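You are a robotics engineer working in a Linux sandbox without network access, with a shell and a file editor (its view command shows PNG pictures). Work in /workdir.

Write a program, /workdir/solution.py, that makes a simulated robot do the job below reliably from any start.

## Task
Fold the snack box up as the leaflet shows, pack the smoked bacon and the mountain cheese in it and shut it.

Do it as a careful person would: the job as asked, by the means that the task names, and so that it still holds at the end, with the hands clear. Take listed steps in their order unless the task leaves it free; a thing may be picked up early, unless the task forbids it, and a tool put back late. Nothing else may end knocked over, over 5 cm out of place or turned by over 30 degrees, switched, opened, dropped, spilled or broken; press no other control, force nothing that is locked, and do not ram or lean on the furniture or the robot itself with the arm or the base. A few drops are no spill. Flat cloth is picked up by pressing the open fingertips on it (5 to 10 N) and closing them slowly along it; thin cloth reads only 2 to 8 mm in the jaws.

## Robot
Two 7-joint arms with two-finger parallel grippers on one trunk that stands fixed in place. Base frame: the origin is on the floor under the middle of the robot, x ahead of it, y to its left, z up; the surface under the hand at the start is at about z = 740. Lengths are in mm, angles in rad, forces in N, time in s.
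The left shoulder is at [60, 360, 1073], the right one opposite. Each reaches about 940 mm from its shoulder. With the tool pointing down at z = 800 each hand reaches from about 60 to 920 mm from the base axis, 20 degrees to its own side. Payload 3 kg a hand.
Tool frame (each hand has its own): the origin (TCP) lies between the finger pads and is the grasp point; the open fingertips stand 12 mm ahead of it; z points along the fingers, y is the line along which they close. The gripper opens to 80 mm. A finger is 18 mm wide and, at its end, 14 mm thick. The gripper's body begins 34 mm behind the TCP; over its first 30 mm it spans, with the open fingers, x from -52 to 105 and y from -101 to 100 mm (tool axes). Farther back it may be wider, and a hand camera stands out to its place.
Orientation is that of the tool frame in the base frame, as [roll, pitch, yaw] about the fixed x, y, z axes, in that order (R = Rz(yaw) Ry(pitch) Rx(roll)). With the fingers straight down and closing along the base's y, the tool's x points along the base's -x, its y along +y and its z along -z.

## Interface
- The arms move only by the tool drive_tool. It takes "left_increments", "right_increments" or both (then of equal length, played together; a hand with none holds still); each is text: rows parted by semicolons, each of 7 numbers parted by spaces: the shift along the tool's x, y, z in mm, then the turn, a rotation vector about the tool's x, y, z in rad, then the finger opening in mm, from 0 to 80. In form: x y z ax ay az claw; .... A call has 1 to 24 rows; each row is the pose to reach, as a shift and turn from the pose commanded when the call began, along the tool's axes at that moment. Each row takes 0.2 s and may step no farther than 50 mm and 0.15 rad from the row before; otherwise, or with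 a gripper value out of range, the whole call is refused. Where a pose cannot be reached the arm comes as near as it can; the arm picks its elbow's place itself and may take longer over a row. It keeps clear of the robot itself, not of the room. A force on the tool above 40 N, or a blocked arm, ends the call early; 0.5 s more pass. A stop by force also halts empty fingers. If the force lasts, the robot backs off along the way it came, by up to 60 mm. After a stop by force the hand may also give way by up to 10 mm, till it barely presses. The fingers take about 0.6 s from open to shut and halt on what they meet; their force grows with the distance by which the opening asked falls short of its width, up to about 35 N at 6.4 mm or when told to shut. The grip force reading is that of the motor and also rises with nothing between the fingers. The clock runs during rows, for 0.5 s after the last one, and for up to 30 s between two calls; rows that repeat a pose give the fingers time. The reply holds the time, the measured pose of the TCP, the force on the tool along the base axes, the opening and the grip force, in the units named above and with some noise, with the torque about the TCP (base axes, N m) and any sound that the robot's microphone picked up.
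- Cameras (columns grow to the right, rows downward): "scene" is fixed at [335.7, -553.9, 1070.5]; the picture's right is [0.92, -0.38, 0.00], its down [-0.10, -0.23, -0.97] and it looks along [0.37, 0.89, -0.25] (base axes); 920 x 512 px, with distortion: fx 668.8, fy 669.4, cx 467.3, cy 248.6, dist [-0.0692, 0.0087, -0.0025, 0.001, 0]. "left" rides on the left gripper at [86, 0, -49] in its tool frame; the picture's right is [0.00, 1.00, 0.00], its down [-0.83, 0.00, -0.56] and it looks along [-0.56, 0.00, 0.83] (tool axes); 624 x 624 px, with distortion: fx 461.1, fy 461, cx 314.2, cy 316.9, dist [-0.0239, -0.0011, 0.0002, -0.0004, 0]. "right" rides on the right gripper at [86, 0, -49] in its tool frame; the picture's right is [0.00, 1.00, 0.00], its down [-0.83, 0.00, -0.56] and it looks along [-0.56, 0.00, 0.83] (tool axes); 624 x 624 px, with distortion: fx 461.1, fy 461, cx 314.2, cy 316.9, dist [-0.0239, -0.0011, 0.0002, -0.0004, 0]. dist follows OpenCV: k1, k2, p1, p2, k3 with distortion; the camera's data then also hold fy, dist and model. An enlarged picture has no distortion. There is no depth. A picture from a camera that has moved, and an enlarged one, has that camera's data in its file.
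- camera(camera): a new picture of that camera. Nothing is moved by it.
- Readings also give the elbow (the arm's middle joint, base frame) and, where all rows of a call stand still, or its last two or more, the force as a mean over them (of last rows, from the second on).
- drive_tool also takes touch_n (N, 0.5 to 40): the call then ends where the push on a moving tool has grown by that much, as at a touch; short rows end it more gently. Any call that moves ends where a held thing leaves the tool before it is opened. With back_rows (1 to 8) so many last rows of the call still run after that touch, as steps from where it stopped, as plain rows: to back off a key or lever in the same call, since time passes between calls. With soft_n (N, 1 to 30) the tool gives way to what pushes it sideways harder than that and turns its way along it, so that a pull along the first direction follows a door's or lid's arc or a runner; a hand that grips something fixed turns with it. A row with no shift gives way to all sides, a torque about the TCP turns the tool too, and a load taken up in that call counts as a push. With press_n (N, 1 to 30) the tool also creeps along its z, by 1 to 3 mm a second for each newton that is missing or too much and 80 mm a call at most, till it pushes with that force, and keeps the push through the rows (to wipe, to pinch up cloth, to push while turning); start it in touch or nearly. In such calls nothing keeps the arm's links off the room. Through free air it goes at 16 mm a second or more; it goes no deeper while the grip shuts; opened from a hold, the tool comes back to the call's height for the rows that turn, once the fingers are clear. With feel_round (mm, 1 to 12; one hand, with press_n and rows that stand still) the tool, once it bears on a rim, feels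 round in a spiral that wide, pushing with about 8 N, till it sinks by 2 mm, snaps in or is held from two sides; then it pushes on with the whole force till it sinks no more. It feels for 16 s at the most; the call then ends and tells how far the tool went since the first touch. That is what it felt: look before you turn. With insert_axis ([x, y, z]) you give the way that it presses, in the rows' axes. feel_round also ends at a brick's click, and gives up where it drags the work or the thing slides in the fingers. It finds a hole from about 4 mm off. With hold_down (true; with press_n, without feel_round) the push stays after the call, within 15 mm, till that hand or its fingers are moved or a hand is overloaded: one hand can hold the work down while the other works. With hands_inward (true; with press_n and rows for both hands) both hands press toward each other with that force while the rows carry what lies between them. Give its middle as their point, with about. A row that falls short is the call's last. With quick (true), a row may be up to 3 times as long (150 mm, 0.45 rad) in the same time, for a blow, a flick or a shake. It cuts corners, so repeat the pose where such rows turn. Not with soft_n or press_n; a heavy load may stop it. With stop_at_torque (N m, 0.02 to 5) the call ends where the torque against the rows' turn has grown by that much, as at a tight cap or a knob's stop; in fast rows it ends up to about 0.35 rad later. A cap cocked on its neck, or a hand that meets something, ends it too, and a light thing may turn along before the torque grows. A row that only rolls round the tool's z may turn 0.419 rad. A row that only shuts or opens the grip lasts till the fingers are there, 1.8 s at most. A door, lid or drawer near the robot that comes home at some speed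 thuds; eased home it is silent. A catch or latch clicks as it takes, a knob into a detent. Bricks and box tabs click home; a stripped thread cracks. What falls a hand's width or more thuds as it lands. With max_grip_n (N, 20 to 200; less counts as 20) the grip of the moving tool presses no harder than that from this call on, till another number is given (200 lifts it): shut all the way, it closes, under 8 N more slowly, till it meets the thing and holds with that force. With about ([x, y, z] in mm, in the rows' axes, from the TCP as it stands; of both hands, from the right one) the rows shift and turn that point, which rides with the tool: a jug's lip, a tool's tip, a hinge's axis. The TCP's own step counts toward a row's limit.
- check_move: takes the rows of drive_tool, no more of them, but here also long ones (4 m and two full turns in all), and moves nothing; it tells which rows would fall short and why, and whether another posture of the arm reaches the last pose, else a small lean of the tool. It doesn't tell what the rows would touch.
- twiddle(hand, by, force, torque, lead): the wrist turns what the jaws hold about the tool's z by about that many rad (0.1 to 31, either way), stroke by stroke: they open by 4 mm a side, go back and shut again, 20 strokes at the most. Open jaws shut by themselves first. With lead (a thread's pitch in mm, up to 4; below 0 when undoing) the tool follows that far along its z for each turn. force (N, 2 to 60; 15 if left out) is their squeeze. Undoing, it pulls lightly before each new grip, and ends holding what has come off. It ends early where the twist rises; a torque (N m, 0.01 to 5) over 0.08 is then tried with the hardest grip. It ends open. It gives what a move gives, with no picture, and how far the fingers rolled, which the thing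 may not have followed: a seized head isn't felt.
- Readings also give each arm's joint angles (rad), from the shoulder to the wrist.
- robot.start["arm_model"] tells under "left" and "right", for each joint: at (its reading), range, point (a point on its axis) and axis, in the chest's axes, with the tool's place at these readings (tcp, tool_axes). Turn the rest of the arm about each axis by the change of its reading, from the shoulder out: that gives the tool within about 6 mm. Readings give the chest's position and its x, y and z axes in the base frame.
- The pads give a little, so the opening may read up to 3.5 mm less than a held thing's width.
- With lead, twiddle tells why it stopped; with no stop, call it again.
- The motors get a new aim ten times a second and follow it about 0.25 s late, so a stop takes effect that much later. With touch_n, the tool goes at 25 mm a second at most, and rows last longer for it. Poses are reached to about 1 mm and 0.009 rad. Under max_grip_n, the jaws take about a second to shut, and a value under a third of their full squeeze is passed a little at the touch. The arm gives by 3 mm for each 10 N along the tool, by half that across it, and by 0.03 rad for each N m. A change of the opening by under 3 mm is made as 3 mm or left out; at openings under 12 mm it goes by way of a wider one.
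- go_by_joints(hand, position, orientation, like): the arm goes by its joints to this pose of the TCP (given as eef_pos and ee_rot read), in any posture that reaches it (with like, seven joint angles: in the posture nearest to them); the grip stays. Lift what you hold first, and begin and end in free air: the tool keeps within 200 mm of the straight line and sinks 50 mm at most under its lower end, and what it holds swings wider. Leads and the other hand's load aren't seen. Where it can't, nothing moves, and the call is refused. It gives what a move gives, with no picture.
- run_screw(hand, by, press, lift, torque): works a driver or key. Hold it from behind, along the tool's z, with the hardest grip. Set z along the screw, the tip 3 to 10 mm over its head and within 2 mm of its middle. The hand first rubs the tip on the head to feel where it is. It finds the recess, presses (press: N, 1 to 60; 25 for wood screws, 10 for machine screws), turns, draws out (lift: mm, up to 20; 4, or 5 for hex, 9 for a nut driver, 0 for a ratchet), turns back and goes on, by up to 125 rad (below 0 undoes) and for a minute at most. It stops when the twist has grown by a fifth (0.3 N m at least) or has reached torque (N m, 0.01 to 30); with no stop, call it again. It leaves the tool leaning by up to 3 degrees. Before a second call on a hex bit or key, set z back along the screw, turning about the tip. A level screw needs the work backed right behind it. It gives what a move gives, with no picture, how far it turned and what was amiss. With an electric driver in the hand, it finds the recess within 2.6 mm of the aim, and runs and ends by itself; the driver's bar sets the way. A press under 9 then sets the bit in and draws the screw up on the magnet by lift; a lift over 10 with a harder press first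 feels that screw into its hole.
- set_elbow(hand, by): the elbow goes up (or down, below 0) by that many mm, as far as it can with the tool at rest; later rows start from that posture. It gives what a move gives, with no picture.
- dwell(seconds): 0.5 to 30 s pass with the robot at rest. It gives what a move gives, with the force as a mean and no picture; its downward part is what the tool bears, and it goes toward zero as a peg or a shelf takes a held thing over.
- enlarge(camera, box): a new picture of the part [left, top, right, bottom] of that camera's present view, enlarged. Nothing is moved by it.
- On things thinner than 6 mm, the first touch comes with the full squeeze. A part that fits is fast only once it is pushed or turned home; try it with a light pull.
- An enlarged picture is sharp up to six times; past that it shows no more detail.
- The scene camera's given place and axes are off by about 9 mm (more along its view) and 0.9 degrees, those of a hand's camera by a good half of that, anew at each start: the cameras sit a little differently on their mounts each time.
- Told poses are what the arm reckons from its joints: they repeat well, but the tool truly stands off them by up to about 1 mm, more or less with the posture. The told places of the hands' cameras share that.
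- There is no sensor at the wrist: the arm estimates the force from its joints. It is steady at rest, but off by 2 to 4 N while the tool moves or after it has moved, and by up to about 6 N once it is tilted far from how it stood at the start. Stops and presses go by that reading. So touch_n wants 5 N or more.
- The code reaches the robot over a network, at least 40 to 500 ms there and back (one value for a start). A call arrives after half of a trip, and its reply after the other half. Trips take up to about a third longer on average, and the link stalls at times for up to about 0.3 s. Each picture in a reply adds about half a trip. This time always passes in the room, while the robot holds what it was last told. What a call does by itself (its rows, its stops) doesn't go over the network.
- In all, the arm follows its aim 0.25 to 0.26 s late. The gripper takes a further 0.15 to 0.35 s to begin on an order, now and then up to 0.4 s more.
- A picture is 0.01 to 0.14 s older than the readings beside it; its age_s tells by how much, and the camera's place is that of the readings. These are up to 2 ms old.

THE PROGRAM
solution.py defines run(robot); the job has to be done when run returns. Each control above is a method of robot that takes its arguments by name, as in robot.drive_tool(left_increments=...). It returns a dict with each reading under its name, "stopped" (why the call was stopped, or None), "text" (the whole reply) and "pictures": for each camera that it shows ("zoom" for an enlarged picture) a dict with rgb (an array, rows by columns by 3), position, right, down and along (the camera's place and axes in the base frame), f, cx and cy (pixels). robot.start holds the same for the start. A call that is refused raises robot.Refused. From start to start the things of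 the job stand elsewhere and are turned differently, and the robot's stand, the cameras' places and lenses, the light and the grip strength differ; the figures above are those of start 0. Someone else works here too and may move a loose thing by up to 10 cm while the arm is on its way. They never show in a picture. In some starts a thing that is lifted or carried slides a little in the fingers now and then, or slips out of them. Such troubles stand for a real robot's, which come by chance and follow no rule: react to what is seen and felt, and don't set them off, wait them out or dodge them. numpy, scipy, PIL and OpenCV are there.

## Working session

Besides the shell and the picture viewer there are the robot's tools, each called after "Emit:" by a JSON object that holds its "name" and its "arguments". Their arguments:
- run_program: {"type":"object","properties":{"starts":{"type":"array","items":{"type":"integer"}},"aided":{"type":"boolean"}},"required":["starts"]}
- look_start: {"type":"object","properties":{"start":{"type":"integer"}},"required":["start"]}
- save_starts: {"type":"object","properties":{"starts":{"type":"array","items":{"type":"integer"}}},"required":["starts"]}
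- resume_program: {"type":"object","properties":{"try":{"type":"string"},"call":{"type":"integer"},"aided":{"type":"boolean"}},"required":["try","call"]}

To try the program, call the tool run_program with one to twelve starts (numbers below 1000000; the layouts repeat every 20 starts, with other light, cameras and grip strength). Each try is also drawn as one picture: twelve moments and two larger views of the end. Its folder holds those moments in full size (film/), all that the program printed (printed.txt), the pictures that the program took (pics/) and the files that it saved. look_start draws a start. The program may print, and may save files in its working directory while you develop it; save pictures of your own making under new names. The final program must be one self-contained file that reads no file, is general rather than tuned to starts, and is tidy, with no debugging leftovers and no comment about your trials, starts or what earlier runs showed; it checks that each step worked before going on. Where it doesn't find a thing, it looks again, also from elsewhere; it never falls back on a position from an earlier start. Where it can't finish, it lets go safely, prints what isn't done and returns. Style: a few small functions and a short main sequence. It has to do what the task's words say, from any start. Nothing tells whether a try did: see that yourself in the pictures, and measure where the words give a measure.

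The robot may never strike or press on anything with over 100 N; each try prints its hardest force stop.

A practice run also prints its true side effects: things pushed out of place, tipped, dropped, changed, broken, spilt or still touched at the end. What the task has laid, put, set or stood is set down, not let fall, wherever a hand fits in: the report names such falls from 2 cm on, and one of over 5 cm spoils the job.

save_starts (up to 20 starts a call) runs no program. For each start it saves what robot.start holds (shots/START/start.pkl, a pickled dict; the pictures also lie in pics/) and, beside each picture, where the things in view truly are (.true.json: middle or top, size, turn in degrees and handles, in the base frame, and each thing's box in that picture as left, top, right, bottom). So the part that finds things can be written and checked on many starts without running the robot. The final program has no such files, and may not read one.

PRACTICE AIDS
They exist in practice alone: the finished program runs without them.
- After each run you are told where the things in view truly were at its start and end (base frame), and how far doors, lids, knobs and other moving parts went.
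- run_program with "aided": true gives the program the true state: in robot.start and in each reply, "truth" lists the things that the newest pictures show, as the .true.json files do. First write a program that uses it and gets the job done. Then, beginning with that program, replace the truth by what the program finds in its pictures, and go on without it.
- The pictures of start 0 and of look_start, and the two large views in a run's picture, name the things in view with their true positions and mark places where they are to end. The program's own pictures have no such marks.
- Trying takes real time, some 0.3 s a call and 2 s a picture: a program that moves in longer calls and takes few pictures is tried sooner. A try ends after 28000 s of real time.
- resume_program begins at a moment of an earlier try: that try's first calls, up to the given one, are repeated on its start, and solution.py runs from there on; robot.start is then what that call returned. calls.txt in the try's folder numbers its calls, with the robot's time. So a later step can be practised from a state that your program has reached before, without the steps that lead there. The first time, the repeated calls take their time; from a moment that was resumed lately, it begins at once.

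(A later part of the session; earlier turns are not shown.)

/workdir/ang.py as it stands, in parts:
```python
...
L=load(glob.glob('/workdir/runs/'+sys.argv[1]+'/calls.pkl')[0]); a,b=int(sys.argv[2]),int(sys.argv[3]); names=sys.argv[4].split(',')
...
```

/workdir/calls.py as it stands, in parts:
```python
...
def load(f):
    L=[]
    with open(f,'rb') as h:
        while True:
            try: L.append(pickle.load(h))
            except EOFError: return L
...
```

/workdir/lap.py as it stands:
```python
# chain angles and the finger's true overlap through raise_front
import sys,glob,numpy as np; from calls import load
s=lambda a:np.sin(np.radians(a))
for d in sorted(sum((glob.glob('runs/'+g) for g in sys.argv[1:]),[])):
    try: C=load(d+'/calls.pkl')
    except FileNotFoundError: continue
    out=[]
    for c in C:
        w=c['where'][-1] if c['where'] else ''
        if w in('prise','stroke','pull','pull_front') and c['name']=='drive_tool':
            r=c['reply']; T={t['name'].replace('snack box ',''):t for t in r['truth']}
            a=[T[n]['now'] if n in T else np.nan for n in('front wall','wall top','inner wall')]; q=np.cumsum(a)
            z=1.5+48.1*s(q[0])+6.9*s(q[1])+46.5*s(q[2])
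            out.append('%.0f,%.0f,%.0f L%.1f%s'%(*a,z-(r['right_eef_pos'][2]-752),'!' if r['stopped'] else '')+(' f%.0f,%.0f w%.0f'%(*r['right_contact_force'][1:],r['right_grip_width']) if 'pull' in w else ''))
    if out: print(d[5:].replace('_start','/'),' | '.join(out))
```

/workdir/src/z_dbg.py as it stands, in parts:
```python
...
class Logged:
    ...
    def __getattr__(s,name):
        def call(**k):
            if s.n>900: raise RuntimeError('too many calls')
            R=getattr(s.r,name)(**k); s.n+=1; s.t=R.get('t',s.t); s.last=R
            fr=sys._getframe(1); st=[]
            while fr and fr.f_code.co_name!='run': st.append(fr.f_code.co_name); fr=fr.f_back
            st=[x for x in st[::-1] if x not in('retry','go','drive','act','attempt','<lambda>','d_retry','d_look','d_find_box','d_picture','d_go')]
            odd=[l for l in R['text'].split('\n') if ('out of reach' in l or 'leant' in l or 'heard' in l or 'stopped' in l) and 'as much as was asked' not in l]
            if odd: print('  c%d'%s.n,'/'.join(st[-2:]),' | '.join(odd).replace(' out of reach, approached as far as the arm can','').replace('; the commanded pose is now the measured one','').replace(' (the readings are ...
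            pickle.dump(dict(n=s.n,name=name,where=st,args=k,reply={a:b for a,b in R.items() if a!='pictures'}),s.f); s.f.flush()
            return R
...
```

Emit:
{"name": "run_program", "arguments": {"starts": [204,1300,1403,1508,1605,1711], "aided": true}}

```text
start 204: the program ran to its end; ended at 906 s after 360 calls; force stops 0; side effects: none; picture: runs/084_start204/film.png
truly, at the start (base frame, mm): snack box middle [559.0, 274.0, 741.0], turned 10.0 degrees; smoked bacon middle [622.0, -63.0, 757.0], turned -80.0 degrees; snack box inside top [559.0, 275.0, 743.0], turned 10.0 degrees; mountain cheese middle [532.0, -79.0, 757.0], turned -80.0 degrees; snack box back wall middle [539.0, 393.0, 741.0], turned to -0.0 degrees (shut 90.0, open 0.0); snack box left back ear middle [425.0, 373.0, 741.0], turned to 0.0 degrees (shut 90.0, open 0.0); snack box left side middle [445.0, 254.0, 741.0], turned to 0.0 degrees (shut 90.0, open 0.0); picnic board middle [577.0, -71.0, 744.0], turned -80.0 degrees; snack box right back ear middle [653.0, 411.0, 741.0], turned to 0.0 degrees (shut 90.0, open 0.0); snack box lid middle [520.0, 506.0, 741.0], turned to 0.0 degrees (shut 90.0, open 0.0); snack box right side middle [673.0, 293.0, 741.0], turned to 0.0 degrees (shut 90.0, open 0.0); snack box left lid wing middle [415.0, 492.0, 741.0], turned to 0.0 degrees (shut 90.0, open 0.0); snack box front wall middle [579.0, 154.0, 741.0], turned to -0.0 degrees (shut 90.0, open 0.0); snack box right lid wing middle [623.0, 527.0, 741.0], turned to 0.0 degrees (shut 90.0, open 0.0); snack box left front ear middle [465.0, 134.0, 741.0], turned to -0.0 degrees (shut 90.0, open 0.0); snack box inner wall middle [588.0, 101.0, 741.0], turned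 to 0.0 degrees (shut 90.0, open 0.0)
truly, at the end (base frame, mm): snack box middle [531.0, 141.0, 741.0], turned -1.0 degrees; snack box inside top [531.0, 143.0, 743.0], turned -1.0 degrees; snack box wall top middle [528.0, 48.0, 790.0], turned to 89.7 degrees (shut 90.0, open 0.0); picnic board middle [577.0, -71.0, 744.0], turned -80.0 degrees; snack box front wall middle [528.0, 45.0, 766.0], turned to 89.4 degrees (shut 90.0, open 0.0); snack box inner wall middle [528.0, 52.0, 766.0], turned to 89.4 degrees (shut 90.0, open 0.0); snack box lid flap middle [529.0, 55.0, 766.0], turned to 89.2 degrees (shut 90.0, open 0.0); snack box lid middle [531.0, 146.0, 788.0], turned to 91.1 degrees (shut 90.0, open 0.0); snack box right lid wing middle [618.0, 141.0, 769.0], turned to 90.4 degrees (shut 90.0, open 0.0); snack box left lid wing middle [443.0, 146.0, 769.0], turned to 87.7 degrees (shut 90.0, open 0.0); snack box left side middle [439.0, 144.0, 766.0], turned to 89.3 degrees (shut 90.0, open 0.0); snack box right side middle [623.0, 139.0, 766.0], turned to 89.2 degrees (shut 90.0, open 0.0); snack box back wall middle [533.0, 238.0, 766.0], turned to 90.0 degrees (shut 90.0, open 0.0); snack box left back ear middle [468.0, 237.0, 766.0], turned to 89.6 degrees (shut 90.0, open 0.0); red t-shirt middle [880.0, 714.0, 768.0], its own corners (two of the hem, then the upper outer ends) [[875.0, 654.0, 776.0], [855.0, 707.0, 741.0], [891.0, 767.0, 741.0], [917.0, 613.0, 755.0]], the middle of its top edge [941.0, 713.0, 743.0], 20% lying open; leaflet middle [846.0, 178.0, 873.0], turned -101.0 degrees
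truly, parts that move: snack box back wall turns from 90 (shut) to 0 (open) degrees: -0 at the start, -0 to 90.5 on the way, 90 at the end; snack box left back ear turns from 90 (shut) to 0 (open) degrees: 0 at the start, -25.9 to 145.9 on the way, 89.6 at the end; snack box left side turns from 90 (shut) to 0 (open) degrees: 0 at the start, 0 to 146.6 on the way, 89.3 at the end; snack box right back ear turns from 90 (shut) to 0 (open) degrees: 0 at the start, -16.7 to 143.2 on the way, 89.6 at the end; snack box lid turns from 90 (shut) to 0 (open) degrees: 0 at the start, -0.1 to 91.1 on the way, 91.1 at the end; snack box right side turns from 90 (shut) to 0 (open) degrees: 0 at the start, 0 to 142.1 on the way, 89.2 at the end; snack box left lid wing turns from 90 (shut) to 0 (open) degrees: 0 at the start, 0 to 147.9 on the way, 87.7 at the end; snack box front wall turns from 90 (shut) to 0 (open) degrees: -0 at the start, -0 to 94.9 on the way, 89.4 at the end
 45 c27 edge 361 blank [558.1 273.4   9.6] board [576. -72. -81.]
302 c120 #23 l 0.65 fbe=79(83)
434 c173 #29 find 0.71 fw=41(45) wt=31(25)
  c184 close_front/d_drive stopped in row 4 (right hand): the held thing left the tool
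  c193 press_tabs/d_drive heard: click, click
767 c310 #44 find 0.75 bw=27 l=0(6)
892 c356 #53 find 0.86 bw=91 l=91(91)
The box is folded, packed and shut.
steps: fs c27, sub c27, ns c57, sub c57, nbe c98, fbe c112, ffe c120, nfe c133, rfw c142, lfw c173, fw c201, sb c201, nw c233, sb c233, f c266, rl c286, pb c310, pc c324, sl c337

start 1300: the program ran to its end; ended at 963 s after 348 calls; force stops 0; side effects: none; picture: runs/084_start1300/film.png
truly, at the start (base frame, mm): snack box middle [634.0, 247.0, 741.0], turned -27.0 degrees; smoked bacon middle [712.0, -77.0, 757.0], turned -94.0 degrees; snack box inside top [634.0, 248.0, 743.0], turned -27.0 degrees; mountain cheese middle [620.0, -70.0, 757.0], turned -94.0 degrees; snack box left front ear middle [475.0, 189.0, 741.0], turned to -0.0 degrees (shut 90.0, open 0.0); snack box left side middle [530.0, 299.0, 741.0], turned to 0.0 degrees (shut 90.0, open 0.0); picnic board middle [666.0, -73.0, 744.0], turned -94.0 degrees; snack box front wall middle [579.0, 139.0, 741.0], turned to -0.0 degrees (shut 90.0, open 0.0); snack box wall top middle [567.0, 114.0, 741.0], turned to -0.0 degrees (shut 90.0, open 0.0); snack box left back ear middle [584.0, 406.0, 741.0], turned to 0.0 degrees (shut 90.0, open 0.0); snack box inner wall middle [555.0, 90.0, 741.0], turned to 0.0 degrees (shut 90.0, open 0.0); snack box back wall middle [688.0, 355.0, 741.0], turned to -0.0 degrees (shut 90.0, open 0.0); snack box right front ear middle [682.0, 86.0, 741.0], turned to -0.0 degrees (shut 90.0, open 0.0); snack box right side middle [737.0, 195.0, 741.0], turned to 0.0 degrees (shut 90.0, open 0.0); snack box left lid wing middle [646.0, 508.0, 741.0], turned to 0.0 degrees (shut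 90.0, open 0.0); snack box right back ear middle [791.0, 303.0, 741.0], turned to 0.0 degrees (shut 90.0, open 0.0)
truly, at the end (base frame, mm): snack box middle [560.0, 138.0, 741.0], turned 0.0 degrees; snack box inside top [560.0, 140.0, 743.0], turned 0.0 degrees; snack box wall top middle [561.0, 45.0, 790.0], turned to 89.6 degrees (shut 90.0, open 0.0); snack box front wall middle [561.0, 41.0, 766.0], turned to 89.4 degrees (shut 90.0, open 0.0); snack box inner wall middle [561.0, 49.0, 766.0], turned to 89.5 degrees (shut 90.0, open 0.0); snack box lid flap middle [561.0, 52.0, 763.0], turned to 88.2 degrees (shut 90.0, open 0.0); picnic board middle [666.0, -73.0, 744.0], turned -94.0 degrees; snack box lid middle [560.0, 143.0, 786.0], turned to 92.0 degrees (shut 90.0, open 0.0); snack box left lid wing middle [474.0, 140.0, 767.0], turned to 92.5 degrees (shut 90.0, open 0.0); snack box right lid wing middle [647.0, 141.0, 767.0], turned to 90.4 degrees (shut 90.0, open 0.0); snack box left side middle [469.0, 138.0, 766.0], turned to 89.4 degrees (shut 90.0, open 0.0); snack box right side middle [652.0, 139.0, 766.0], turned to 89.4 degrees (shut 90.0, open 0.0); snack box back wall middle [560.0, 235.0, 766.0], turned to 90.0 degrees (shut 90.0, open 0.0); snack box left back ear middle [495.0, 231.0, 766.0], turned to 89.6 degrees (shut 90.0, open 0.0)
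truly, parts that move: snack box left front ear turns from 90 (shut) to 0 (open) degrees: -0 at the start, -28.2 to 144.8 on the way, 89.6 at the end; snack box left side turns from 90 (shut) to 0 (open) degrees: 0 at the start, 0 to 146.8 on the way, 89.4 at the end; snack box front wall turns from 90 (shut) to 0 (open) degrees: -0 at the start, -0 to 94.2 on the way, 89.4 at the end; snack box wall top turns from 90 (shut) to 0 (open) degrees: -0 at the start, -0 to 97 on the way, 89.6 at the end; snack box left back ear turns from 90 (shut) to 0 (open) degrees: 0 at the start, -26 to 142.7 on the way, 89.6 at the end; snack box inner wall turns from 90 (shut) to 0 (open) degrees: 0 at the start, 0 to 107.6 on the way, 89.5 at the end; snack box back wall turns from 90 (shut) to 0 (open) degrees: -0 at the start, -0.3 to 90.5 on the way, 90 at the end; snack box right front ear turns from 90 (shut) to 0 (open) degrees: -0 at the start, -12 to 145.1 on the way, 89.6 at the end
 51 c27 edge 461 blank [633.6 247.4 -26.7] board [665. -73. -96.]
 90 c38 #12 find 0.73 moved [15.8 -2.4 -6.5]
480 c174 #29 find 0.67 fw=41(46) wt=33(26)
  c194 press_tabs/d_drive heard: click, click
812 c298 #42 find 0.76 bw=23 l=4(0)
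948 c344 #51 find 0.77 bw=91 l=92(92)
The box is folded, packed and shut.
steps: fs c27, sub c27, ns c68, nbe c99, fbe c113, ffe c121, nfe c134, rfw c143, lfw c174, fw c202, sb c202, nw c234, f c254, rl c274, pb c298, pc c312, sl c325

start 1403: the program ran to its end; ended at 919 s after 354 calls; force stops 0; side effects: none; picture: runs/084_start1403/film.png
truly, at the start (base frame, mm): snack box middle [662.0, 242.0, 741.0], turned 53.0 degrees; smoked bacon middle [642.0, -59.0, 757.0], turned -4.0 degrees; snack box inside top [660.0, 243.0, 743.0], turned 53.0 degrees; mountain cheese middle [637.0, -151.0, 757.0], turned -4.0 degrees; snack box left back ear middle [496.0, 223.0, 741.0], turned to 0.0 degrees (shut 90.0, open 0.0); picnic board middle [639.0, -105.0, 744.0], turned -4.0 degrees; snack box back wall middle [566.0, 315.0, 741.0], turned to 0.0 degrees (shut 90.0, open 0.0); snack box left lid wing middle [407.0, 303.0, 741.0], turned to 0.0 degrees (shut 90.0, open 0.0); snack box lid middle [474.0, 385.0, 741.0], turned to -0.0 degrees (shut 90.0, open 0.0); snack box left side middle [592.0, 150.0, 741.0], turned to 0.0 degrees (shut 90.0, open 0.0); snack box right back ear middle [636.0, 407.0, 741.0], turned to 0.0 degrees (shut 90.0, open 0.0); snack box right lid wing middle [535.0, 472.0, 741.0], turned to 0.0 degrees (shut 90.0, open 0.0); snack box lid flap middle [385.0, 453.0, 741.0], turned to -0.0 degrees (shut 90.0, open 0.0); snack box right side middle [732.0, 334.0, 741.0], turned to -0.0 degrees (shut 90.0, open 0.0); snack box left front ear middle [689.0, 76.0, 741.0], turned to 0.0 degrees (shut 90.0, open 0.0); snack box front wall middle [758.0, 169.0, 741.0], turned to -0.0 degrees (shut 90.0, open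 0.0)
truly, at the end (base frame, mm): snack box middle [561.0, 118.0, 741.0], turned 0.0 degrees; snack box inside top [561.0, 120.0, 743.0], turned 0.0 degrees; snack box wall top middle [562.0, 25.0, 790.0], turned to 89.0 degrees (shut 90.0, open 0.0); picnic board middle [639.0, -105.0, 744.0], turned -4.0 degrees; snack box front wall middle [562.0, 21.0, 766.0], turned to 89.4 degrees (shut 90.0, open 0.0); snack box inner wall middle [562.0, 29.0, 766.0], turned to 90.1 degrees (shut 90.0, open 0.0); snack box lid flap middle [562.0, 32.0, 766.0], turned to 89.3 degrees (shut 90.0, open 0.0); snack box left front ear middle [500.0, 24.0, 766.0], turned to 89.6 degrees (shut 90.0, open 0.0); snack box lid middle [561.0, 123.0, 788.0], turned to 91.0 degrees (shut 90.0, open 0.0); snack box left lid wing middle [475.0, 120.0, 769.0], turned to 92.1 degrees (shut 90.0, open 0.0); snack box right lid wing middle [648.0, 121.0, 769.0], turned to 89.8 degrees (shut 90.0, open 0.0); snack box right side middle [653.0, 119.0, 766.0], turned to 89.2 degrees (shut 90.0, open 0.0); snack box left side middle [470.0, 117.0, 766.0], turned to 89.2 degrees (shut 90.0, open 0.0); snack box back wall middle [561.0, 215.0, 766.0], turned to 90.1 degrees (shut 90.0, open 0.0); snack box left back ear middle [496.0, 211.0, 766.0], turned to 89.7 degrees (shut 90.0, open 0.0)
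truly, parts that move: snack box left back ear turns from 90 (shut) to 0 (open) degrees: 0 at the start, -26 to 145.8 on the way, 89.7 at the end; snack box back wall turns from 90 (shut) to 0 (open) degrees: 0 at the start, -0.2 to 90.5 on the way, 90.1 at the end; snack box left lid wing turns from 90 (shut) to 0 (open) degrees: 0 at the start, -0.1 to 156.6 on the way, 92.1 at the end; snack box lid turns from 90 (shut) to 0 (open) degrees: -0 at the start, -1.1 to 91 on the way, 91 at the end; snack box left side turns from 90 (shut) to 0 (open) degrees: 0 at the start, 0 to 146.8 on the way, 89.2 at the end; snack box right back ear turns from 90 (shut) to 0 (open) degrees: 0 at the start, -11.5 to 147.8 on the way, 89.7 at the end; snack box right lid wing turns from 90 (shut) to 0 (open) degrees: 0 at the start, 0 to 153.2 on the way, 89.8 at the end; snack box lid flap turns from 90 (shut) to 0 (open) degrees: -0 at the start, -0 to 122.2 on the way, 89.3 at the end
 47 c27 edge 461 blank [661.7 241.6  52.8] board [ 639. -104.  177.]
 84 c38 #12 find 0.69 moved [6.8 6.2 7.1]
452 c174 #29 find 0.74 fw=41(45) wt=33(26)
  c185 close_front/d_drive stopped in row 4 (right hand): the held thing left the tool
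  c200 press_tabs/d_drive heard: click, click
778 c304 #42 find 0.78 bw=25 l=0(-1)
903 c350 #51 find 0.83 bw=91 l=90(91)
The box is folded, packed and shut.
steps: fs c27, sub c27, ns c68, nbe c99, fbe c113, ffe c121, nfe c134, rfw c143, lfw c174, fw c208, sb c208, nw c240, f c260, rl c280, pb c304, pc c318, sl c331

start 1508: the program ran to its end; ended at 971 s after 375 calls; force stops 0; side effects: none; picture: runs/084_start1508/film.png
truly, at the start (base frame, mm): snack box middle [484.0, 273.0, 741.0], turned 31.0 degrees; smoked bacon middle [544.0, -63.0, 757.0], turned -103.0 degrees; snack box inside top [483.0, 274.0, 743.0], turned 31.0 degrees; mountain cheese middle [454.0, -42.0, 757.0], turned -103.0 degrees; picnic board middle [499.0, -52.0, 744.0], turned -103.0 degrees; snack box back wall middle [422.0, 377.0, 741.0], turned to -0.0 degrees (shut 90.0, open 0.0); snack box left back ear middle [323.0, 318.0, 741.0], turned to 0.0 degrees (shut 90.0, open 0.0); snack box left side middle [384.0, 214.0, 741.0], turned to 0.0 degrees (shut 90.0, open 0.0); snack box right back ear middle [522.0, 435.0, 741.0], turned to 0.0 degrees (shut 90.0, open 0.0); snack box inner wall middle [573.0, 122.0, 741.0], turned to 0.0 degrees (shut 90.0, open 0.0); snack box right side middle [583.0, 332.0, 741.0], turned to 0.0 degrees (shut 90.0, open 0.0); snack box lid middle [363.0, 476.0, 741.0], turned to -0.0 degrees (shut 90.0, open 0.0); snack box left front ear middle [447.0, 109.0, 741.0], turned to -0.0 degrees (shut 90.0, open 0.0); snack box wall top middle [559.0, 145.0, 741.0], turned to -0.0 degrees (shut 90.0, open 0.0); snack box left lid wing middle [271.0, 425.0, 741.0], turned to 0.0 degrees (shut 90.0, open 0.0); snack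 box right lid wing middle [453.0, 533.0, 741.0], turned to 0.0 degrees (shut 90.0, open 0.0)
truly, at the end (base frame, mm): snack box middle [488.0, 165.0, 741.0], turned -1.0 degrees; snack box inside top [489.0, 166.0, 743.0], turned -1.0 degrees; picnic board middle [499.0, -52.0, 744.0], turned -103.0 degrees; snack box wall top middle [487.0, 71.0, 790.0], turned to 89.3 degrees (shut 90.0, open 0.0); snack box front wall middle [487.0, 68.0, 766.0], turned to 89.4 degrees (shut 90.0, open 0.0); snack box inner wall middle [487.0, 75.0, 766.0], turned to 89.8 degrees (shut 90.0, open 0.0); snack box lid flap middle [487.0, 78.0, 767.0], turned to 89.4 degrees (shut 90.0, open 0.0); snack box lid middle [489.0, 169.0, 788.0], turned to 90.8 degrees (shut 90.0, open 0.0); snack box left lid wing middle [401.0, 168.0, 769.0], turned to 89.8 degrees (shut 90.0, open 0.0); snack box right lid wing middle [576.0, 165.0, 769.0], turned to 89.1 degrees (shut 90.0, open 0.0); snack box left side middle [397.0, 166.0, 766.0], turned to 89.2 degrees (shut 90.0, open 0.0); snack box right side middle [580.0, 163.0, 766.0], turned to 89.2 degrees (shut 90.0, open 0.0); snack box back wall middle [490.0, 261.0, 766.0], turned to 90.2 degrees (shut 90.0, open 0.0); snack box left back ear middle [426.0, 259.0, 766.0], turned to 89.7 degrees (shut 90.0, open 0.0); red t-shirt middle [830.0, 714.0, 768.0], its own corners (two of the hem, then the upper outer ends) [[825.0, 654.0, 776.0], [805.0, 707.0, 741.0], [841.0, 767.0, 741.0], [867.0, 613.0, 755.0]], the middle of its top edge [890.0, 713.0, 743.0], 20% lying open; leaflet middle [784.0, 252.0, 873.0], turned -93.0 degrees
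truly, parts that move: snack box back wall turns from 90 (shut) to 0 (open) degrees: -0 at the start, -0.1 to 90.5 on the way, 90.2 at the end; snack box left back ear turns from 90 (shut) to 0 (open) degrees: 0 at the start, -26.5 to 145.9 on the way, 89.7 at the end; snack box left side turns from 90 (shut) to 0 (open) degrees: 0 at the start, 0 to 146.5 on the way, 89.2 at the end; snack box right back ear turns from 90 (shut) to 0 (open) degrees: 0 at the start, -21 to 143.2 on the way, 89.7 at the end; snack box inner wall turns from 90 (shut) to 0 (open) degrees: 0 at the start, 0 to 108.1 on the way, 89.8 at the end; snack box right side turns from 90 (shut) to 0 (open) degrees: 0 at the start, 0 to 143.7 on the way, 89.2 at the end; snack box lid turns from 90 (shut) to 0 (open) degrees: -0 at the start, -1 to 90.8 on the way, 90.8 at the end; snack box left front ear turns from 90 (shut) to 0 (open) degrees: -0 at the start, -27.9 to 147.6 on the way, 89.6 at the end
 49 c27 edge 311 blank [483.3 272.6  30.6] board [499. -52.  78.]
 84 c38 #12 find 0.76 moved [5.8 3.5 5. ]
279 c109 #21 l 0.61 ERR [-0.6 -3.1 -0.5]
480 c186 #31 find 0.70 fw=39(45) wt=33(24)
  c197 close_front/d_drive stopped in row 3 (right hand): the held thing left the tool
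  c207 press_tabs/d_drive heard: click, click
  c214 park/straighten left hand: row 1
827 c325 #46 find 0.85 bw=23 l=3(-1)
956 c371 #55 find 0.86 bw=91 l=90(91)
The box is folded, packed and shut.
steps: fs c27, sub c27, ns c68, sub c68, nbe c109, fbe c123, ffe c132, nfe c146, rfw c155, lfw c186, fw c216, sb c216, nw c248, sb c248, f c281, rl c301, pb c325, pc c339, sl c352

start 1605: the program ran to its end; ended at 923 s after 346 calls; force stops 2, the hardest at 47 N; side effects: none; picture: runs/084_start1605/film.png
truly, at the start (base frame, mm): snack box middle [683.0, 46.0, 741.0], turned 5.0 degrees; smoked bacon middle [694.0, -275.0, 757.0], turned -86.0 degrees; snack box inside top [683.0, 47.0, 743.0], turned 5.0 degrees; mountain cheese middle [602.0, -282.0, 757.0], turned -86.0 degrees; picnic board middle [648.0, -279.0, 744.0], turned -86.0 degrees; snack box back wall middle [674.0, 166.0, 741.0], turned to -0.0 degrees (shut 90.0, open 0.0); snack box left back ear middle [559.0, 156.0, 741.0], turned to 0.0 degrees (shut 90.0, open 0.0); snack box lid middle [665.0, 281.0, 741.0], turned to 0.0 degrees (shut 90.0, open 0.0); snack box left side middle [568.0, 37.0, 741.0], turned to 0.0 degrees (shut 90.0, open 0.0); snack box left lid wing middle [559.0, 276.0, 741.0], turned to 0.0 degrees (shut 90.0, open 0.0); snack box right back ear middle [789.0, 175.0, 741.0], turned to 0.0 degrees (shut 90.0, open 0.0); snack box inner wall middle [697.0, -129.0, 741.0], turned to 0.0 degrees (shut 90.0, open 0.0); snack box right lid wing middle [770.0, 293.0, 741.0], turned to 0.0 degrees (shut 90.0, open 0.0); snack box right side middle [799.0, 55.0, 741.0], turned to 0.0 degrees (shut 90.0, open 0.0); snack box left front ear middle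 [578.0, -85.0, 741.0], turned to -0.0 degrees (shut 90.0, open 0.0); snack box wall top middle [695.0, -102.0, 741.0], turned to -0.0 degrees (shut 90.0, open 0.0)
truly, at the end (base frame, mm): snack box middle [564.0, -73.0, 741.0], turned -1.0 degrees; snack box inside top [564.0, -71.0, 743.0], turned -1.0 degrees; snack box wall top middle [563.0, -167.0, 790.0], turned to 90.2 degrees (shut 90.0, open 0.0); snack box front wall middle [563.0, -170.0, 766.0], turned to 89.4 degrees (shut 90.0, open 0.0); picnic board middle [648.0, -279.0, 744.0], turned -86.0 degrees; snack box inner wall middle [563.0, -163.0, 766.0], turned to 89.0 degrees (shut 90.0, open 0.0); snack box lid flap middle [563.0, -159.0, 765.0], turned to 88.2 degrees (shut 90.0, open 0.0); snack box lid middle [564.0, -68.0, 787.0], turned to 91.9 degrees (shut 90.0, open 0.0); snack box left lid wing middle [478.0, -69.0, 768.0], turned to 92.0 degrees (shut 90.0, open 0.0); snack box right lid wing middle [652.0, -72.0, 768.0], turned to 88.1 degrees (shut 90.0, open 0.0); snack box left side middle [473.0, -72.0, 766.0], turned to 89.3 degrees (shut 90.0, open 0.0); snack box right side middle [656.0, -74.0, 766.0], turned to 89.3 degrees (shut 90.0, open 0.0); snack box back wall middle [566.0, 24.0, 766.0], turned to 89.6 degrees (shut 90.0, open 0.0); snack box left back ear middle [501.0, 21.0, 766.0], turned to 89.6 degrees (shut 90.0, open 0.0)
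truly, parts that move: snack box back wall turns from 90 (shut) to 0 (open) degrees: -0 at the start, -0.2 to 90.5 on the way, 89.6 at the end; snack box left back ear turns from 90 (shut) to 0 (open) degrees: 0 at the start, -26.3 to 144.7 on the way, 89.6 at the end; snack box lid turns from 90 (shut) to 0 (open) degrees: 0 at the start, -1.1 to 91.9 on the way, 91.9 at the end; snack box left side turns from 90 (shut) to 0 (open) degrees: 0 at the start, 0 to 146.8 on the way, 89.3 at the end; snack box left lid wing turns from 90 (shut) to 0 (open) degrees: 0 at the start, 0 to 156.4 on the way, 92 at the end; snack box right back ear turns from 90 (shut) to 0 (open) degrees: 0 at the start, -20.1 to 144.5 on the way, 89.6 at the end; snack box inner wall turns from 90 (shut) to 0 (open) degrees: 0 at the start, 0 to 107 on the way, 89 at the end; snack box right lid wing turns from 90 (shut) to 0 (open) degrees: 0 at the start, 0 to 150.2 on the way, 88.1 at the end
 48 c27 edge 460 blank [682.5  46.6   4.5] board [ 645. -278.   93.]
143 c57 #14 l 0.45
335 c127 #24 r 0.65 ERR [-3.3  2.2  0.3]
436 c165 #27 find 0.58 fw=24(49) wt=55(25)
  c176 close_front/d_drive stopped in row 2 (right hand): the force on the tool passed its limit at 47 N
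  c178 close_front/d_drive stopped in row 2 (right hand): the force on the tool passed its limit at 47 N
  c179 close_front/d_drive stopped in row 5 (right hand): the held thing left the tool
  c192 press_tabs/d_drive heard: click, click
773 c296 #40 find 0.68 bw=25 l=0(-1)
906 c342 #49 find 0.75 bw=90 l=92(92)
The box is folded, packed and shut.
steps: fs c27, sub c27, ns c57, nbe c88, fbe c102, ffe c111, nfe c125, rfw c134, lfw c165, fw c200, sb c200, nw c232, f c252, rl c272, pb c296, pc c310, sl c323

start 1711: the program ran to its end; ended at 908 s after 340 calls; force stops 3, the hardest at 53 N; side effects: none; picture: runs/084_start1711/film.png
truly, at the start (base frame, mm): snack box middle [611.0, 36.0, 741.0], turned -7.0 degrees; smoked bacon middle [656.0, -256.0, 757.0], turned -76.0 degrees; snack box inside top [611.0, 38.0, 743.0], turned -7.0 degrees; mountain cheese middle [567.0, -278.0, 757.0], turned -76.0 degrees; snack box back wall middle [625.0, 156.0, 741.0], turned to -0.0 degrees (shut 90.0, open 0.0); leaflet middle [866.0, 86.0, 873.0], turned -90.0 degrees; snack box right back ear middle [740.0, 142.0, 741.0], turned to 0.0 degrees (shut 90.0, open 0.0); snack box lid middle [639.0, 271.0, 741.0], turned to 0.0 degrees (shut 90.0, open 0.0); snack box left back ear middle [510.0, 169.0, 741.0], turned to 0.0 degrees (shut 90.0, open 0.0); picnic board middle [611.0, -267.0, 744.0], turned -76.0 degrees; snack box right lid wing middle [744.0, 262.0, 741.0], turned to 0.0 degrees (shut 90.0, open 0.0); snack box right side middle [726.0, 23.0, 741.0], turned to 0.0 degrees (shut 90.0, open 0.0); snack box left lid wing middle [534.0, 287.0, 741.0], turned to 0.0 degrees (shut 90.0, open 0.0); snack box inner wall middle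 [590.0, -137.0, 741.0], turned to 0.0 degrees (shut 90.0, open 0.0); snack box left side middle [496.0, 50.0, 741.0], turned to 0.0 degrees (shut 90.0, open 0.0); snack box left front ear middle [482.0, -72.0, 741.0], turned to -0.0 degrees (shut 90.0, open 0.0)
truly, at the end (base frame, mm): snack box middle [514.0, -50.0, 741.0], turned -1.0 degrees; snack box inside top [514.0, -48.0, 743.0], turned -1.0 degrees; snack box wall top middle [513.0, -143.0, 790.0], turned to 89.8 degrees (shut 90.0, open 0.0); snack box front wall middle [513.0, -147.0, 766.0], turned to 89.4 degrees (shut 90.0, open 0.0); snack box inner wall middle [513.0, -139.0, 766.0], turned to 89.4 degrees (shut 90.0, open 0.0); snack box lid flap middle [513.0, -136.0, 763.0], turned to 87.8 degrees (shut 90.0, open 0.0); picnic board middle [611.0, -267.0, 744.0], turned -76.0 degrees; snack box left front ear middle [450.0, -143.0, 766.0], turned to 89.6 degrees (shut 90.0, open 0.0); snack box lid middle [514.0, -44.0, 786.0], turned to 92.4 degrees (shut 90.0, open 0.0); snack box left lid wing middle [427.0, -46.0, 767.0], turned to 91.9 degrees (shut 90.0, open 0.0); snack box left side middle [422.0, -49.0, 766.0], turned to 89.4 degrees (shut 90.0, open 0.0); snack box right lid wing middle [601.0, -48.0, 767.0], turned to 89.7 degrees (shut 90.0, open 0.0); snack box right side middle [605.0, -50.0, 766.0], turned to 89.4 degrees (shut 90.0, open 0.0); snack box back wall middle [514.0, 47.0, 766.0], turned to 89.7 degrees (shut 90.0, open 0.0); snack box left back ear middle [450.0, 44.0, 766.0], turned to 89.6 degrees (shut 90.0, open 0.0); leaflet middle [866.0, 86.0, 873.0], turned -90.0 degrees
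truly, parts that move: snack box back wall turns from 90 (shut) to 0 (open) degrees: -0 at the start, -0.2 to 90.5 on the way, 89.7 at the end; snack box right back ear turns from 90 (shut) to 0 (open) degrees: 0 at the start, -11.9 to 148.7 on the way, 89.6 at the end; snack box lid turns from 90 (shut) to 0 (open) degrees: 0 at the start, -1 to 92.4 on the way, 92.4 at the end; snack box left back ear turns from 90 (shut) to 0 (open) degrees: 0 at the start, -25.3 to 143.1 on the way, 89.6 at the end; snack box right lid wing turns from 90 (shut) to 0 (open) degrees: 0 at the start, 0 to 152.9 on the way, 89.7 at the end; snack box right side turns from 90 (shut) to 0 (open) degrees: 0 at the start, 0 to 140.2 on the way, 89.4 at the end; snack box left lid wing turns from 90 (shut) to 0 (open) degrees: 0 at the start, 0 to 156.3 on the way, 91.9 at the end; snack box inner wall turns from 90 (shut) to 0 (open) degrees: 0 at the start, 0 to 108.2 on the way, 89.4 at the end
 48 c27 edge 411 blank [610.5  36.7  -6.8] board [ 610. -267.  -78.]
433 c163 #27 find 0.61 fw=31(49) wt=48(24)
  c174 close_front/d_drive stopped in row 3 (right hand): the force on the tool passed its limit at 53 N
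  c175 close_front/d_drive stopped in row 7 (right hand): the force on the tool passed its limit at 52 N
  c176 close_front/d_drive stopped in row 9 (right hand): the force on the tool passed its limit at 44 N
  c184 press_tabs/d_drive heard: click, click
758 c288 #40 find 0.78 bw=26 l=0(-1)
894 c336 #49 find 0.83 bw=90 l=92(92)
The box is folded, packed and shut.
steps: fs c27, sub c27, ns c57, nbe c88, fbe c102, ffe c110, nfe c123, rfw c132, lfw c163, fw c192, sb c192, nw c224, f c244, rl c264, pb c288, pc c303, sl c317
```

```bash
cd /workdir && python lap.py '084_*'; cat ang.py | head -30; cat calls.py | head -30; sed -n 70,140p src/z_dbg.py
```

```text
import sys,glob; from calls import load
L=load(glob.glob('/workdir/runs/'+sys.argv[1]+'/calls.pkl')[0]); a,b=int(sys.argv[2]),int(sys.argv[3]); names=sys.argv[4].split(',')
f=lambda v:' '.join('%.0f'%x for x in v)
for c in L:
    r=c['reply']
    if a<=c['n']<=b and 'left_eef_pos' in r:
        T={t['name'].replace('snack box ',''):t for t in r['truth']}; hs=[h for h in('left','right') if h+'_increments' in c['args']]
        print(c['n'],c['where'][-1] if c['where'] else '',[T[n]['now'] if n in T else None for n in names],'box',f(T['snack box']['centre']) if 'snack box' in T else '',*['%s %s | %s w%.0f'%(h[0],' '.join('%.1f'%x for x in r[h+'_eef_pos']),f(r[h+'_contact_force']),r[h+'_grip_width']) for h in hs])
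import pickle,sys,numpy as np,os
sys.path.insert(0,'/workdir/dev')
np.set_printoptions(precision=2,suppress=True,linewidth=220)
def load(f):
    L=[]
    with open(f,'rb') as h:
        while True:
            try: L.append(pickle.load(h))
            except EOFError: return L
if __name__=='__main__':
    from arm import clear,ARM
    import glob
    L=load(glob.glob('/workdir/runs/'+sys.argv[1]+'/calls.pkl')[0]); a,b=int(sys.argv[2]),int(sys.argv[3]); Q=len(sys.argv)>4
    for c in L:
        r=c['reply']
        if a<=c['n']<=b and 'left_eef_pos' in r:
            hs=[h for h in('left','right') if h+'_increments' in c['args']]
            ql,qr=np.array(r['left_joint angles']),np.array(r['right_joint angles']); cl=clear(ql,qr)
            f=lambda v:' '.join('%.0f'%x for x in v)
            print(c['n'],'%.0f'%r['t'],c['where'][-1] if c['where'] else '',''.join(h[0] for h in hs),'L',f(r['left_eef_pos']),'|',f(r['left_contact_force']),'R',f(r['right_eef_pos']),'|',f(r['right_contact_force']),'clr %.0f(%d,%d)'%cl,*((ql,qr,'sw %.0f %.0f'%(ARM['left'].swivel(ql),ARM['right'].swivel(qr))) if Q else ()))
    finally: report(s,'find',F0,names,ok)
def d_see(s,name,guess):
    f=o_see(s,name,guess); t=D['T'].get(name)
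    if f is None: print('   #%d no'%(D['n']-1),name)
    elif t:
        G=s.arms.frame@f; e=np.r_[G[:3,3]-t['centre'],(yaw_of(G)-t['yaw']+90)%180-90,np.degrees(np.arccos(G[2,2]))-t.get('tilt',0)]
        if np.abs(e).max()>6 or t.get('tilt',0)>3: print('   #%d'%(D['n']-1),name,'ERR',e,'at',f[:3,3],'tilt',t.get('tilt'))
    return f
KEEP=('mounts','angle','board','board_side','pinned','holder'); KEEPA=('frame','edge','aim','opening','reply')
def restore(job):
    f=open('/workdir/runs/%s/states.pkl'%RESUME[0],'rb')
    st=None
    while True:
        try: s1=pickle.load(f)
        except EOFError: break
        if s1['n']>RESUME[1]: break
        if st is None or s1['n']>st['n']: st=s1
    if st['n']<RESUME[1]:
        D['mid']=True; st['n']=RESUME[1]
        for k in ('aim','opening','reply'): st['arms'][k]=getattr(job.arms,k)
    for k in KEEP: setattr(job,k,st.get(k))
    for k in KEEPA: setattr(job.arms,k,st['arms'][k])
    if np.ndim(job.pinned)==2: job.pinned=at(job.pinned,LENS)
    job.robot.n=st['n']; D['skip']={'the front wall':'raising the front wall'}.get(st['what'],st['what'])
def d_retry(job,what,*a):
    if D.get('skip'):
        if what!=D['skip']: return
        D['skip']=None
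        if D.get('mid'): job.angle.update(MID); job.stand_back(); job.find_box(*a[2:])
    pickle.dump(dict(n=job.robot.n,what=what,arms={k:getattr(job.arms,k) for k in KEEPA},**{k:getattr(job,k) for k in KEEP}),D['st']); D['st'].flush()
    D.setdefault('steps',[]).append('%s c%d'%(''.join(w[0] for w in what.split() if w!='the'),job.robot.n))
    o_retry(job,what,*a)
    if what==STOP: raise SystemExit
def find_things(job):
    if RESUME: return restore(job)
    o_find_things(job); F=job.arms.frame
    print('%3.0f c%d edge %.0f'%(job.robot.t,job.robot.n,job.arms.edge),'blank',np.r_[F[:2,3],yaw_of(F)],'board',np.r_[job.board[:2,3],yaw_of(job.board)]); report(job,'cal',F,(),True)
Senses.__init__,Senses.picture,Senses.look,Senses.find_box,Senses.see_food,retry=d_init,d_picture,d_look,d_find_box,d_see,d_retry
o_run=run
def run(robot):
    try: o_run(robot)
    except SystemExit: pass
    finally: print('steps:',', '.join(D.get('steps',[])))
CHUNK={}; HALT=None
o_go=Arms.go
def d_go(s,step=40,**args):
    fr=sys._getframe(1); nm=fr.f_code.co_name
    if nm=='attempt': nm=fr.f_back.f_code.co_name
    if nm==HALT: raise SystemExit
    if nm not in CHUNK: return o_go(s,step,**args)
    ways={h:s.rows(h,args.pop(h),step) for h in HANDS if h in args}; k=CHUNK[nm]
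    for i in range(0,max(map(len,ways.values())),k): o_go(s,45,**{h:w[i:i+k] or w[-1:] for h,w in ways.items()},**args)
Arms.go=d_go
DROP=[]
o_drive=Arms.drive
def d_drive(s,rows,n,args):
    if DROP and 'right' in rows and s.opening['right']==0 and s.width('right')>42:
        v=[T[1,3] for T,w in rows['right']]
        if DROP[0]>200 and 'touch_n' in args: DROP.pop(0)
        elif max(v)>DROP[0]>v[0]:
            k=next(i for i,x in enumerate(v) if x>DROP[0]); R=rows['right']; T=between(R[k-1][0],R[k][0],(DROP.pop(0)-v[k-1])/(v[k]-v[k-1]))
            R=R[:k]+[(T,0),(T,0),(T,66),(T,66),(T,66)]; o_drive(s,{'right':R},len(R),args); t=[t for t in s.reply['truth'] if 'cheese' in t['name'] or 'bacon' in t['name']]
            print('DROPPED',[(x['name'][-6:],at(inv(s.frame),x['centre']),x['yaw'],x.get('tilt'),x['foot_top_z']) for x in t]); raise Snag('dropped')
    return o_drive(s,rows,n,args)
Arms.drive=d_drive
def many():
    global o_retry
    import inspect; o_retry.__code__=o_retry.__code__.replace(co_consts=tuple({7:13,6:12}.get(c,c) if type(c) is int else c for c in o_retry.__code__.co_consts))
o_nudge=nudge
def nudge(arms,food,goal): print('nudge',food[:3,3]); o_nudge(arms,food,goal)
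```

```bash
cd /workdir && python - <<'E'
import re
s=open('calls.py').read()
s=s.replace("try: L.append(pickle.load(h))","try:\n                c=pickle.load(h)\n                if isinstance(c,dict) and 'where' in c: c['where']=[w for w in c['where'] if w!='d_drive']\n                L.append(c)")
open('calls.py','w').write(s)
s=open('src/z_dbg.py').read()
s=s.replace("'d_picture','d_go')]","'d_picture','d_go','d_drive')]")
open('src/z_dbg.py','w').write(s)
E
python lap.py '084_*'; for r in 1711 1605; do echo $r; python ang.py 084_start$r 163 186 'front wall,wall top,inner wall,left front ear,right front ear,left side,right side'; done; echo 1300; python ang.py 084_start1300 178 194 'front wall,wall top,inner wall,left front ear,right front ear,left side,right side'
```

```text
084/1300 18,18,14 L0.9 | 2,4,0 L0.5 | 2,4,0 L7.0 | 33,51,14 L7.5 | 8,27,3 L7.1 | 12,24,1 L31.6 | 62,50,9 L19.4 | 93,48,8 L15.7 | 46,26,2 L34.7
084/1403 16,22,14 L0.8 | 1,7,1 L0.6 | 1,7,1 L7.9 | 34,52,13 L8.5 | 10,27,2 L8.6 | 12,24,1 L32.2 | 61,51,10 L18.9 | 93,48,8 L15.7 | 45,26,2 L34.5
084/1508 18,20,14 L1.3 | 2,6,1 L1.1 | 2,5,0 L8.3 | 35,48,14 L9.0 | 11,26,3 L9.0 | 13,22,1 L30.9 | 62,48,10 L19.4 | 92,47,10 L16.1 | 45,24,1 L33.3
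084/1605 16,25,14 L0.4 | 0,9,1 L0.2 | 0,8,1 L6.6 | 33,53,14 L7.1 | 8,30,3 L6.8 | 12,24,1 L32.1 | 72,36,4 L27.8 | 100,42,4 L17.8 | 49,25,2 L38.1
084/1711 16,22,14 L0.5 | 1,7,1 L0.4 | 1,7,1 L7.1 | 33,52,13 L7.7 | 8,28,3 L7.2 | 12,24,1 L32.1 | 72,36,4 L28.6 | 101,42,4 L18.6 | 49,24,2 L38.2
084/204 17,21,14 L1.1 | 2,6,1 L0.3 | 2,6,0 L7.7 | 34,51,13 L8.6 | 10,26,3 L8.5 | 12,23,1 L30.9 | 62,49,10 L19.6 | 93,47,8 L16.3 | 45,25,2 L34.0
1711
164 release [49.3, 24.2, 1.5, 85.4, 84.7, 71.6, 73.2] box 519 133 742 l 465.2 181.9 1036.5 | -1 -0 -1 w79 r 511.8 -128.7 882.1 | 1 1 -1 w0
165 park [49.3, 24.2, 1.5, 85.4, 84.7, 71.6, 73.2] box 519 133 742 r 522.2 -129.3 881.4 | 0 0 -1 w0
166 hold [49.3, 24.2, 1.5, None, 84.7, 71.6, 73.2] box 519 133 742 l 523.2 262.4 764.7 | 1 1 -0 w79
167 hold [49.3, 24.2, 1.5, None, 84.7, 71.6, 73.2] box 519 133 741 l 523.0 263.1 758.2 | 2 -1 15 w79
168 hold [49.3, 24.2, 1.5, None, 84.7, 71.6, 73.2] box 519 133 741 l 523.0 263.1 758.2 | 2 -2 15 w79
169 roll_front [49.3, 24.2, 1.5, 85.4, 84.7, None, 73.2] box 519 133 741 r 521.5 -82.3 816.9 | 2 1 -1 w52
170 roll_front [99.6, 41.9, 5.6, 130.6, 133.2, 71.4, 72.4] box 519 133 743 r 521.6 30.2 799.2 | 1 -4 0 w51
171 roll_front [97.4, 51.9, 10.3, 123.2, 123.1, 73.2, 73.3] box 519 133 741 r 521.4 44.1 800.5 | 1 -2 8 w47
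172 roll_front [97.7, 55.5, 12.4, 127.5, 128.0, 75.2, 75.0] box 519 133 741 r 521.6 45.3 798.2 | -2 -2 18 w48
173 roll_front [97.5, 58.3, 12.8, 129.9, 130.5, 76.5, 76.3] box 519 133 741 r 521.7 46.8 797.9 | -6 -2 32 w45
174 close_front [95.7, 59.8, 8.6, 122.2, 122.5, 77.0, 76.9] box 520 135 741 r 522.7 48.8 802.9 | 1 -3 7 w40
175 close_front [92.5, 64.3, 10.7, 110.0, 110.1, 82.2, 82.1] box 521 136 741 r 524.3 51.2 805.8 | 1 -2 5 w32
176 close_front [90.8, 71.7, 23.8, 98.1, 98.5, 88.5, 86.7] box 522 136 741 r 525.3 51.6 800.3 | 2 -1 4 w29
177 close_front [89.0, 96.8, 61.7, 89.6, 89.6, 90.2, 90.2] box 521 133 741 r 521.8 46.7 766.1 | 3 6 9 w24
178 close_front [88.9, 87.7, 74.9, 89.5, 89.6, 89.0, 89.0] box 522 128 741 r 522.5 40.4 765.7 | 1 3 9 w21
179 close_front [87.0, 77.0, 55.6, 89.3, 89.3, 88.0, 87.7] box 521 130 742 r 521.3 45.1 776.1 | 0 -2 -0 w36
180 close_front [87.7, 81.3, 63.8, 89.4, 89.4, 88.3, 88.3] box 521 131 741 r 521.4 44.4 773.8 | 2 -1 1 w29
181 close_front [88.3, 86.9, 68.8, 89.5, 89.5, 88.9, 88.9] box 521 131 741 r 521.0 45.9 762.9 | 1 0 2 w28
182 close_front [88.7, 88.7, 73.8, 89.5, 89.5, 89.1, 89.1] box 521 130 741 r 520.3 43.1 760.8 | 1 2 1 w23
183 close_front [90.4, 72.0, 108.2, 89.9, 89.9, 88.4, 88.4] box 522 130 741 r 521.4 36.8 760.0 | 3 -2 1 w9
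184 press_tabs [90.4, 80.5, 100.0, 89.8, 89.8, 88.9, 88.8] box 522 130 741 r 522.9 37.3 758.0 | -2 -5 16 w10
185 let_go_front [90.5, 80.7, 98.3, 90.1, 90.1, 88.9, 88.9] box 522 130 741 r 522.9 37.6 757.9 | 2 -3 10 w30
186 let_go_front [90.6, 87.4, 91.7, 90.0, 90.0, 89.1, 89.1] box 522 130 741 r 523.0 38.1 757.1 | -2 -4 18 w30
1605
163 park [48.8, 24.7, 1.5, 87.8, None, 72.3, 74.8] box 572 132 742 r 570.1 -130.7 881.7 | -0 2 -1 w0
164 view [48.8, 24.7, 1.5, 87.8, 85.7, 72.3, 74.8] box 572 132 742 l 516.6 179.0 1036.0 | 0 1 -1 w80
166 release [48.8, 24.7, 1.5, 87.8, 85.7, 72.3, 74.8] box 572 132 742 l 516.7 179.1 1035.9 | 0 1 -1 w80 r 570.2 -130.2 881.7 | -0 1 0 w0
167 park [48.8, 24.7, 1.5, 87.8, 85.7, 72.3, 74.8] box 572 132 742 r 580.7 -129.1 882.0 | -1 2 -0 w0
168 hold [48.8, 24.7, 1.5, None, 85.7, 72.3, 74.8] box 572 132 742 l 571.0 261.9 764.9 | 2 2 -0 w80
169 hold [48.8, 24.7, 1.5, None, 85.7, 72.3, 74.8] box 572 132 741 l 571.2 262.2 757.9 | 1 -1 12 w80
170 hold [48.8, 24.7, 1.5, None, 85.7, 72.3, 74.8] box 572 132 741 l 571.2 262.2 757.9 | 3 -1 14 w80
171 roll_front [48.8, 24.7, 1.5, 87.8, 85.7, None, 74.8] box 572 132 741 r 579.5 -81.8 816.1 | -0 1 1 w52
172 roll_front [98.5, 43.6, 5.6, 127.8, 132.5, 72.6, 74.2] box 572 132 742 r 578.2 30.9 799.5 | -2 -7 2 w52
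173 roll_front [95.7, 53.4, 11.2, 118.6, 118.5, 75.5, 75.6] box 572 132 741 r 577.6 44.5 801.4 | -2 -2 9 w48
174 roll_front [95.7, 56.5, 15.1, 122.3, 122.5, 77.6, 77.6] box 572 132 741 r 577.7 46.6 799.3 | -5 -4 21 w46
175 roll_front [95.4, 57.8, 18.2, 124.0, 124.3, 79.0, 79.0] box 572 132 741 r 577.7 47.0 798.3 | -10 -3 33 w45
176 close_front [93.9, 59.4, 14.2, 116.1, 117.3, 79.8, 79.9] box 574 133 741 r 579.8 49.2 802.9 | 1 -3 6 w40
177 close_front [89.2, 82.6, 21.5, 108.2, 108.8, 91.7, 91.7] box 574 134 741 r 579.2 49.6 794.7 | -4 2 36 w33
178 close_front [90.7, 82.9, 16.1, 95.5, 97.0, 88.6, 88.8] box 575 135 741 r 580.5 49.8 796.6 | -0 -2 4 w38
179 close_front [88.3, 97.0, 47.4, 89.5, 89.5, 90.0, 90.0] box 575 135 741 r 578.2 47.8 780.3 | 0 1 2 w24
180 close_front [88.7, 95.8, 63.5, 89.5, 89.5, 89.9, 89.9] box 576 126 741 r 579.1 39.4 769.0 | 2 4 11 w22
181 close_front [86.3, 82.8, 47.5, 89.3, 89.3, 88.9, 88.9] box 573 131 742 r 576.8 45.1 778.6 | -2 0 2 w36
182 close_front [87.5, 87.4, 55.7, 89.4, 89.4, 89.3, 89.3] box 573 131 741 r 577.4 44.5 776.0 | -1 -0 2 w29
183 close_front [88.5, 94.6, 58.2, 89.5, 89.5, 89.7, 89.7] box 574 130 742 r 576.8 45.7 765.7 | -1 2 3 w28
184 close_front [88.7, 93.0, 67.4, 89.5, 89.5, 89.5, 89.5] box 574 129 741 r 577.4 42.3 764.5 | -1 0 4 w23
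185 close_front [89.8, 76.0, 91.9, 89.6, 89.7, 88.6, 88.6] box 574 126 741 r 577.9 37.0 763.9 | 1 2 2 w18
186 close_front [85.5, 69.3, 63.5, 89.2, 89.2, 88.1, 88.1] box 572 131 741 r 576.7 44.9 777.7 | -1 -0 0 w36
1300
178 hold [45.7, 25.5, 1.5, None, None, 81.0, 79.2] box 573 266 741 l 579.1 398.3 757.8 | 2 -2 16 w80
179 roll_front [45.7, 25.5, 1.5, 84.8, 84.4, None, 79.2] box 573 266 741 r 564.6 52.9 816.2 | 1 -0 -0 w52
180 roll_front [94.2, 48.5, 7.3, 121.4, 114.8, 80.0, 78.8] box 573 267 741 r 570.3 165.2 800.0 | 2 -7 4 w52
181 roll_front [92.4, 57.1, 13.4, 106.2, 106.1, 81.0, 81.1] box 573 267 741 r 570.5 179.0 800.8 | 1 -1 8 w46
182 roll_front [92.1, 58.6, 24.8, 107.1, 107.1, 83.0, 83.0] box 573 267 741 r 570.7 180.1 795.4 | -0 -3 13 w46
183 roll_front [91.2, 58.5, 38.6, 105.0, 105.3, 85.6, 85.6] box 573 267 741 r 570.6 180.4 790.7 | -2 -3 15 w44
184 close_front [89.8, 79.8, 42.4, 93.0, 92.9, 88.1, 88.1] box 573 267 741 r 570.5 181.0 781.5 | 2 -1 5 w36
185 close_front [88.0, 94.6, 44.0, 89.8, 89.8, 89.7, 89.7] box 573 267 741 r 570.6 179.7 777.5 | 3 2 4 w29
186 close_front [88.5, 97.0, 53.8, 89.5, 89.5, 90.0, 90.0] box 573 267 741 r 569.5 181.8 767.7 | 1 -0 5 w28
187 close_front [88.7, 96.8, 62.1, 89.5, 89.5, 90.0, 90.0] box 573 267 741 r 569.6 179.6 765.8 | 1 4 3 w24
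188 close_front [88.6, 87.1, 76.2, 89.5, 89.5, 89.0, 89.0] box 573 264 741 r 569.2 175.8 766.6 | -1 4 6 w20
189 close_front [86.5, 74.2, 55.2, 89.3, 89.3, 87.8, 87.5] box 573 267 741 r 569.9 180.6 779.1 | 2 -2 3 w36
190 close_front [87.4, 76.4, 65.7, 89.4, 89.3, 87.9, 87.8] box 573 267 741 r 570.1 179.5 776.3 | 1 1 3 w31
191 close_front [88.1, 82.4, 72.2, 89.4, 89.4, 88.5, 88.5] box 573 267 741 r 569.8 180.6 766.2 | -1 0 1 w28
192 close_front [88.6, 83.9, 80.4, 89.6, 89.6, 88.7, 88.7] box 573 267 741 r 570.6 177.4 764.5 | 2 3 2 w23
193 close_front [90.0, 72.5, 107.6, 89.6, 89.6, 88.5, 88.5] box 573 265 741 r 570.4 171.5 764.7 | -2 -2 6 w9
194 press_tabs [90.1, 79.9, 100.5, 89.7, 89.7, 88.8, 88.8] box 573 265 741 r 571.6 171.8 762.0 | -3 -6 16 w10
```

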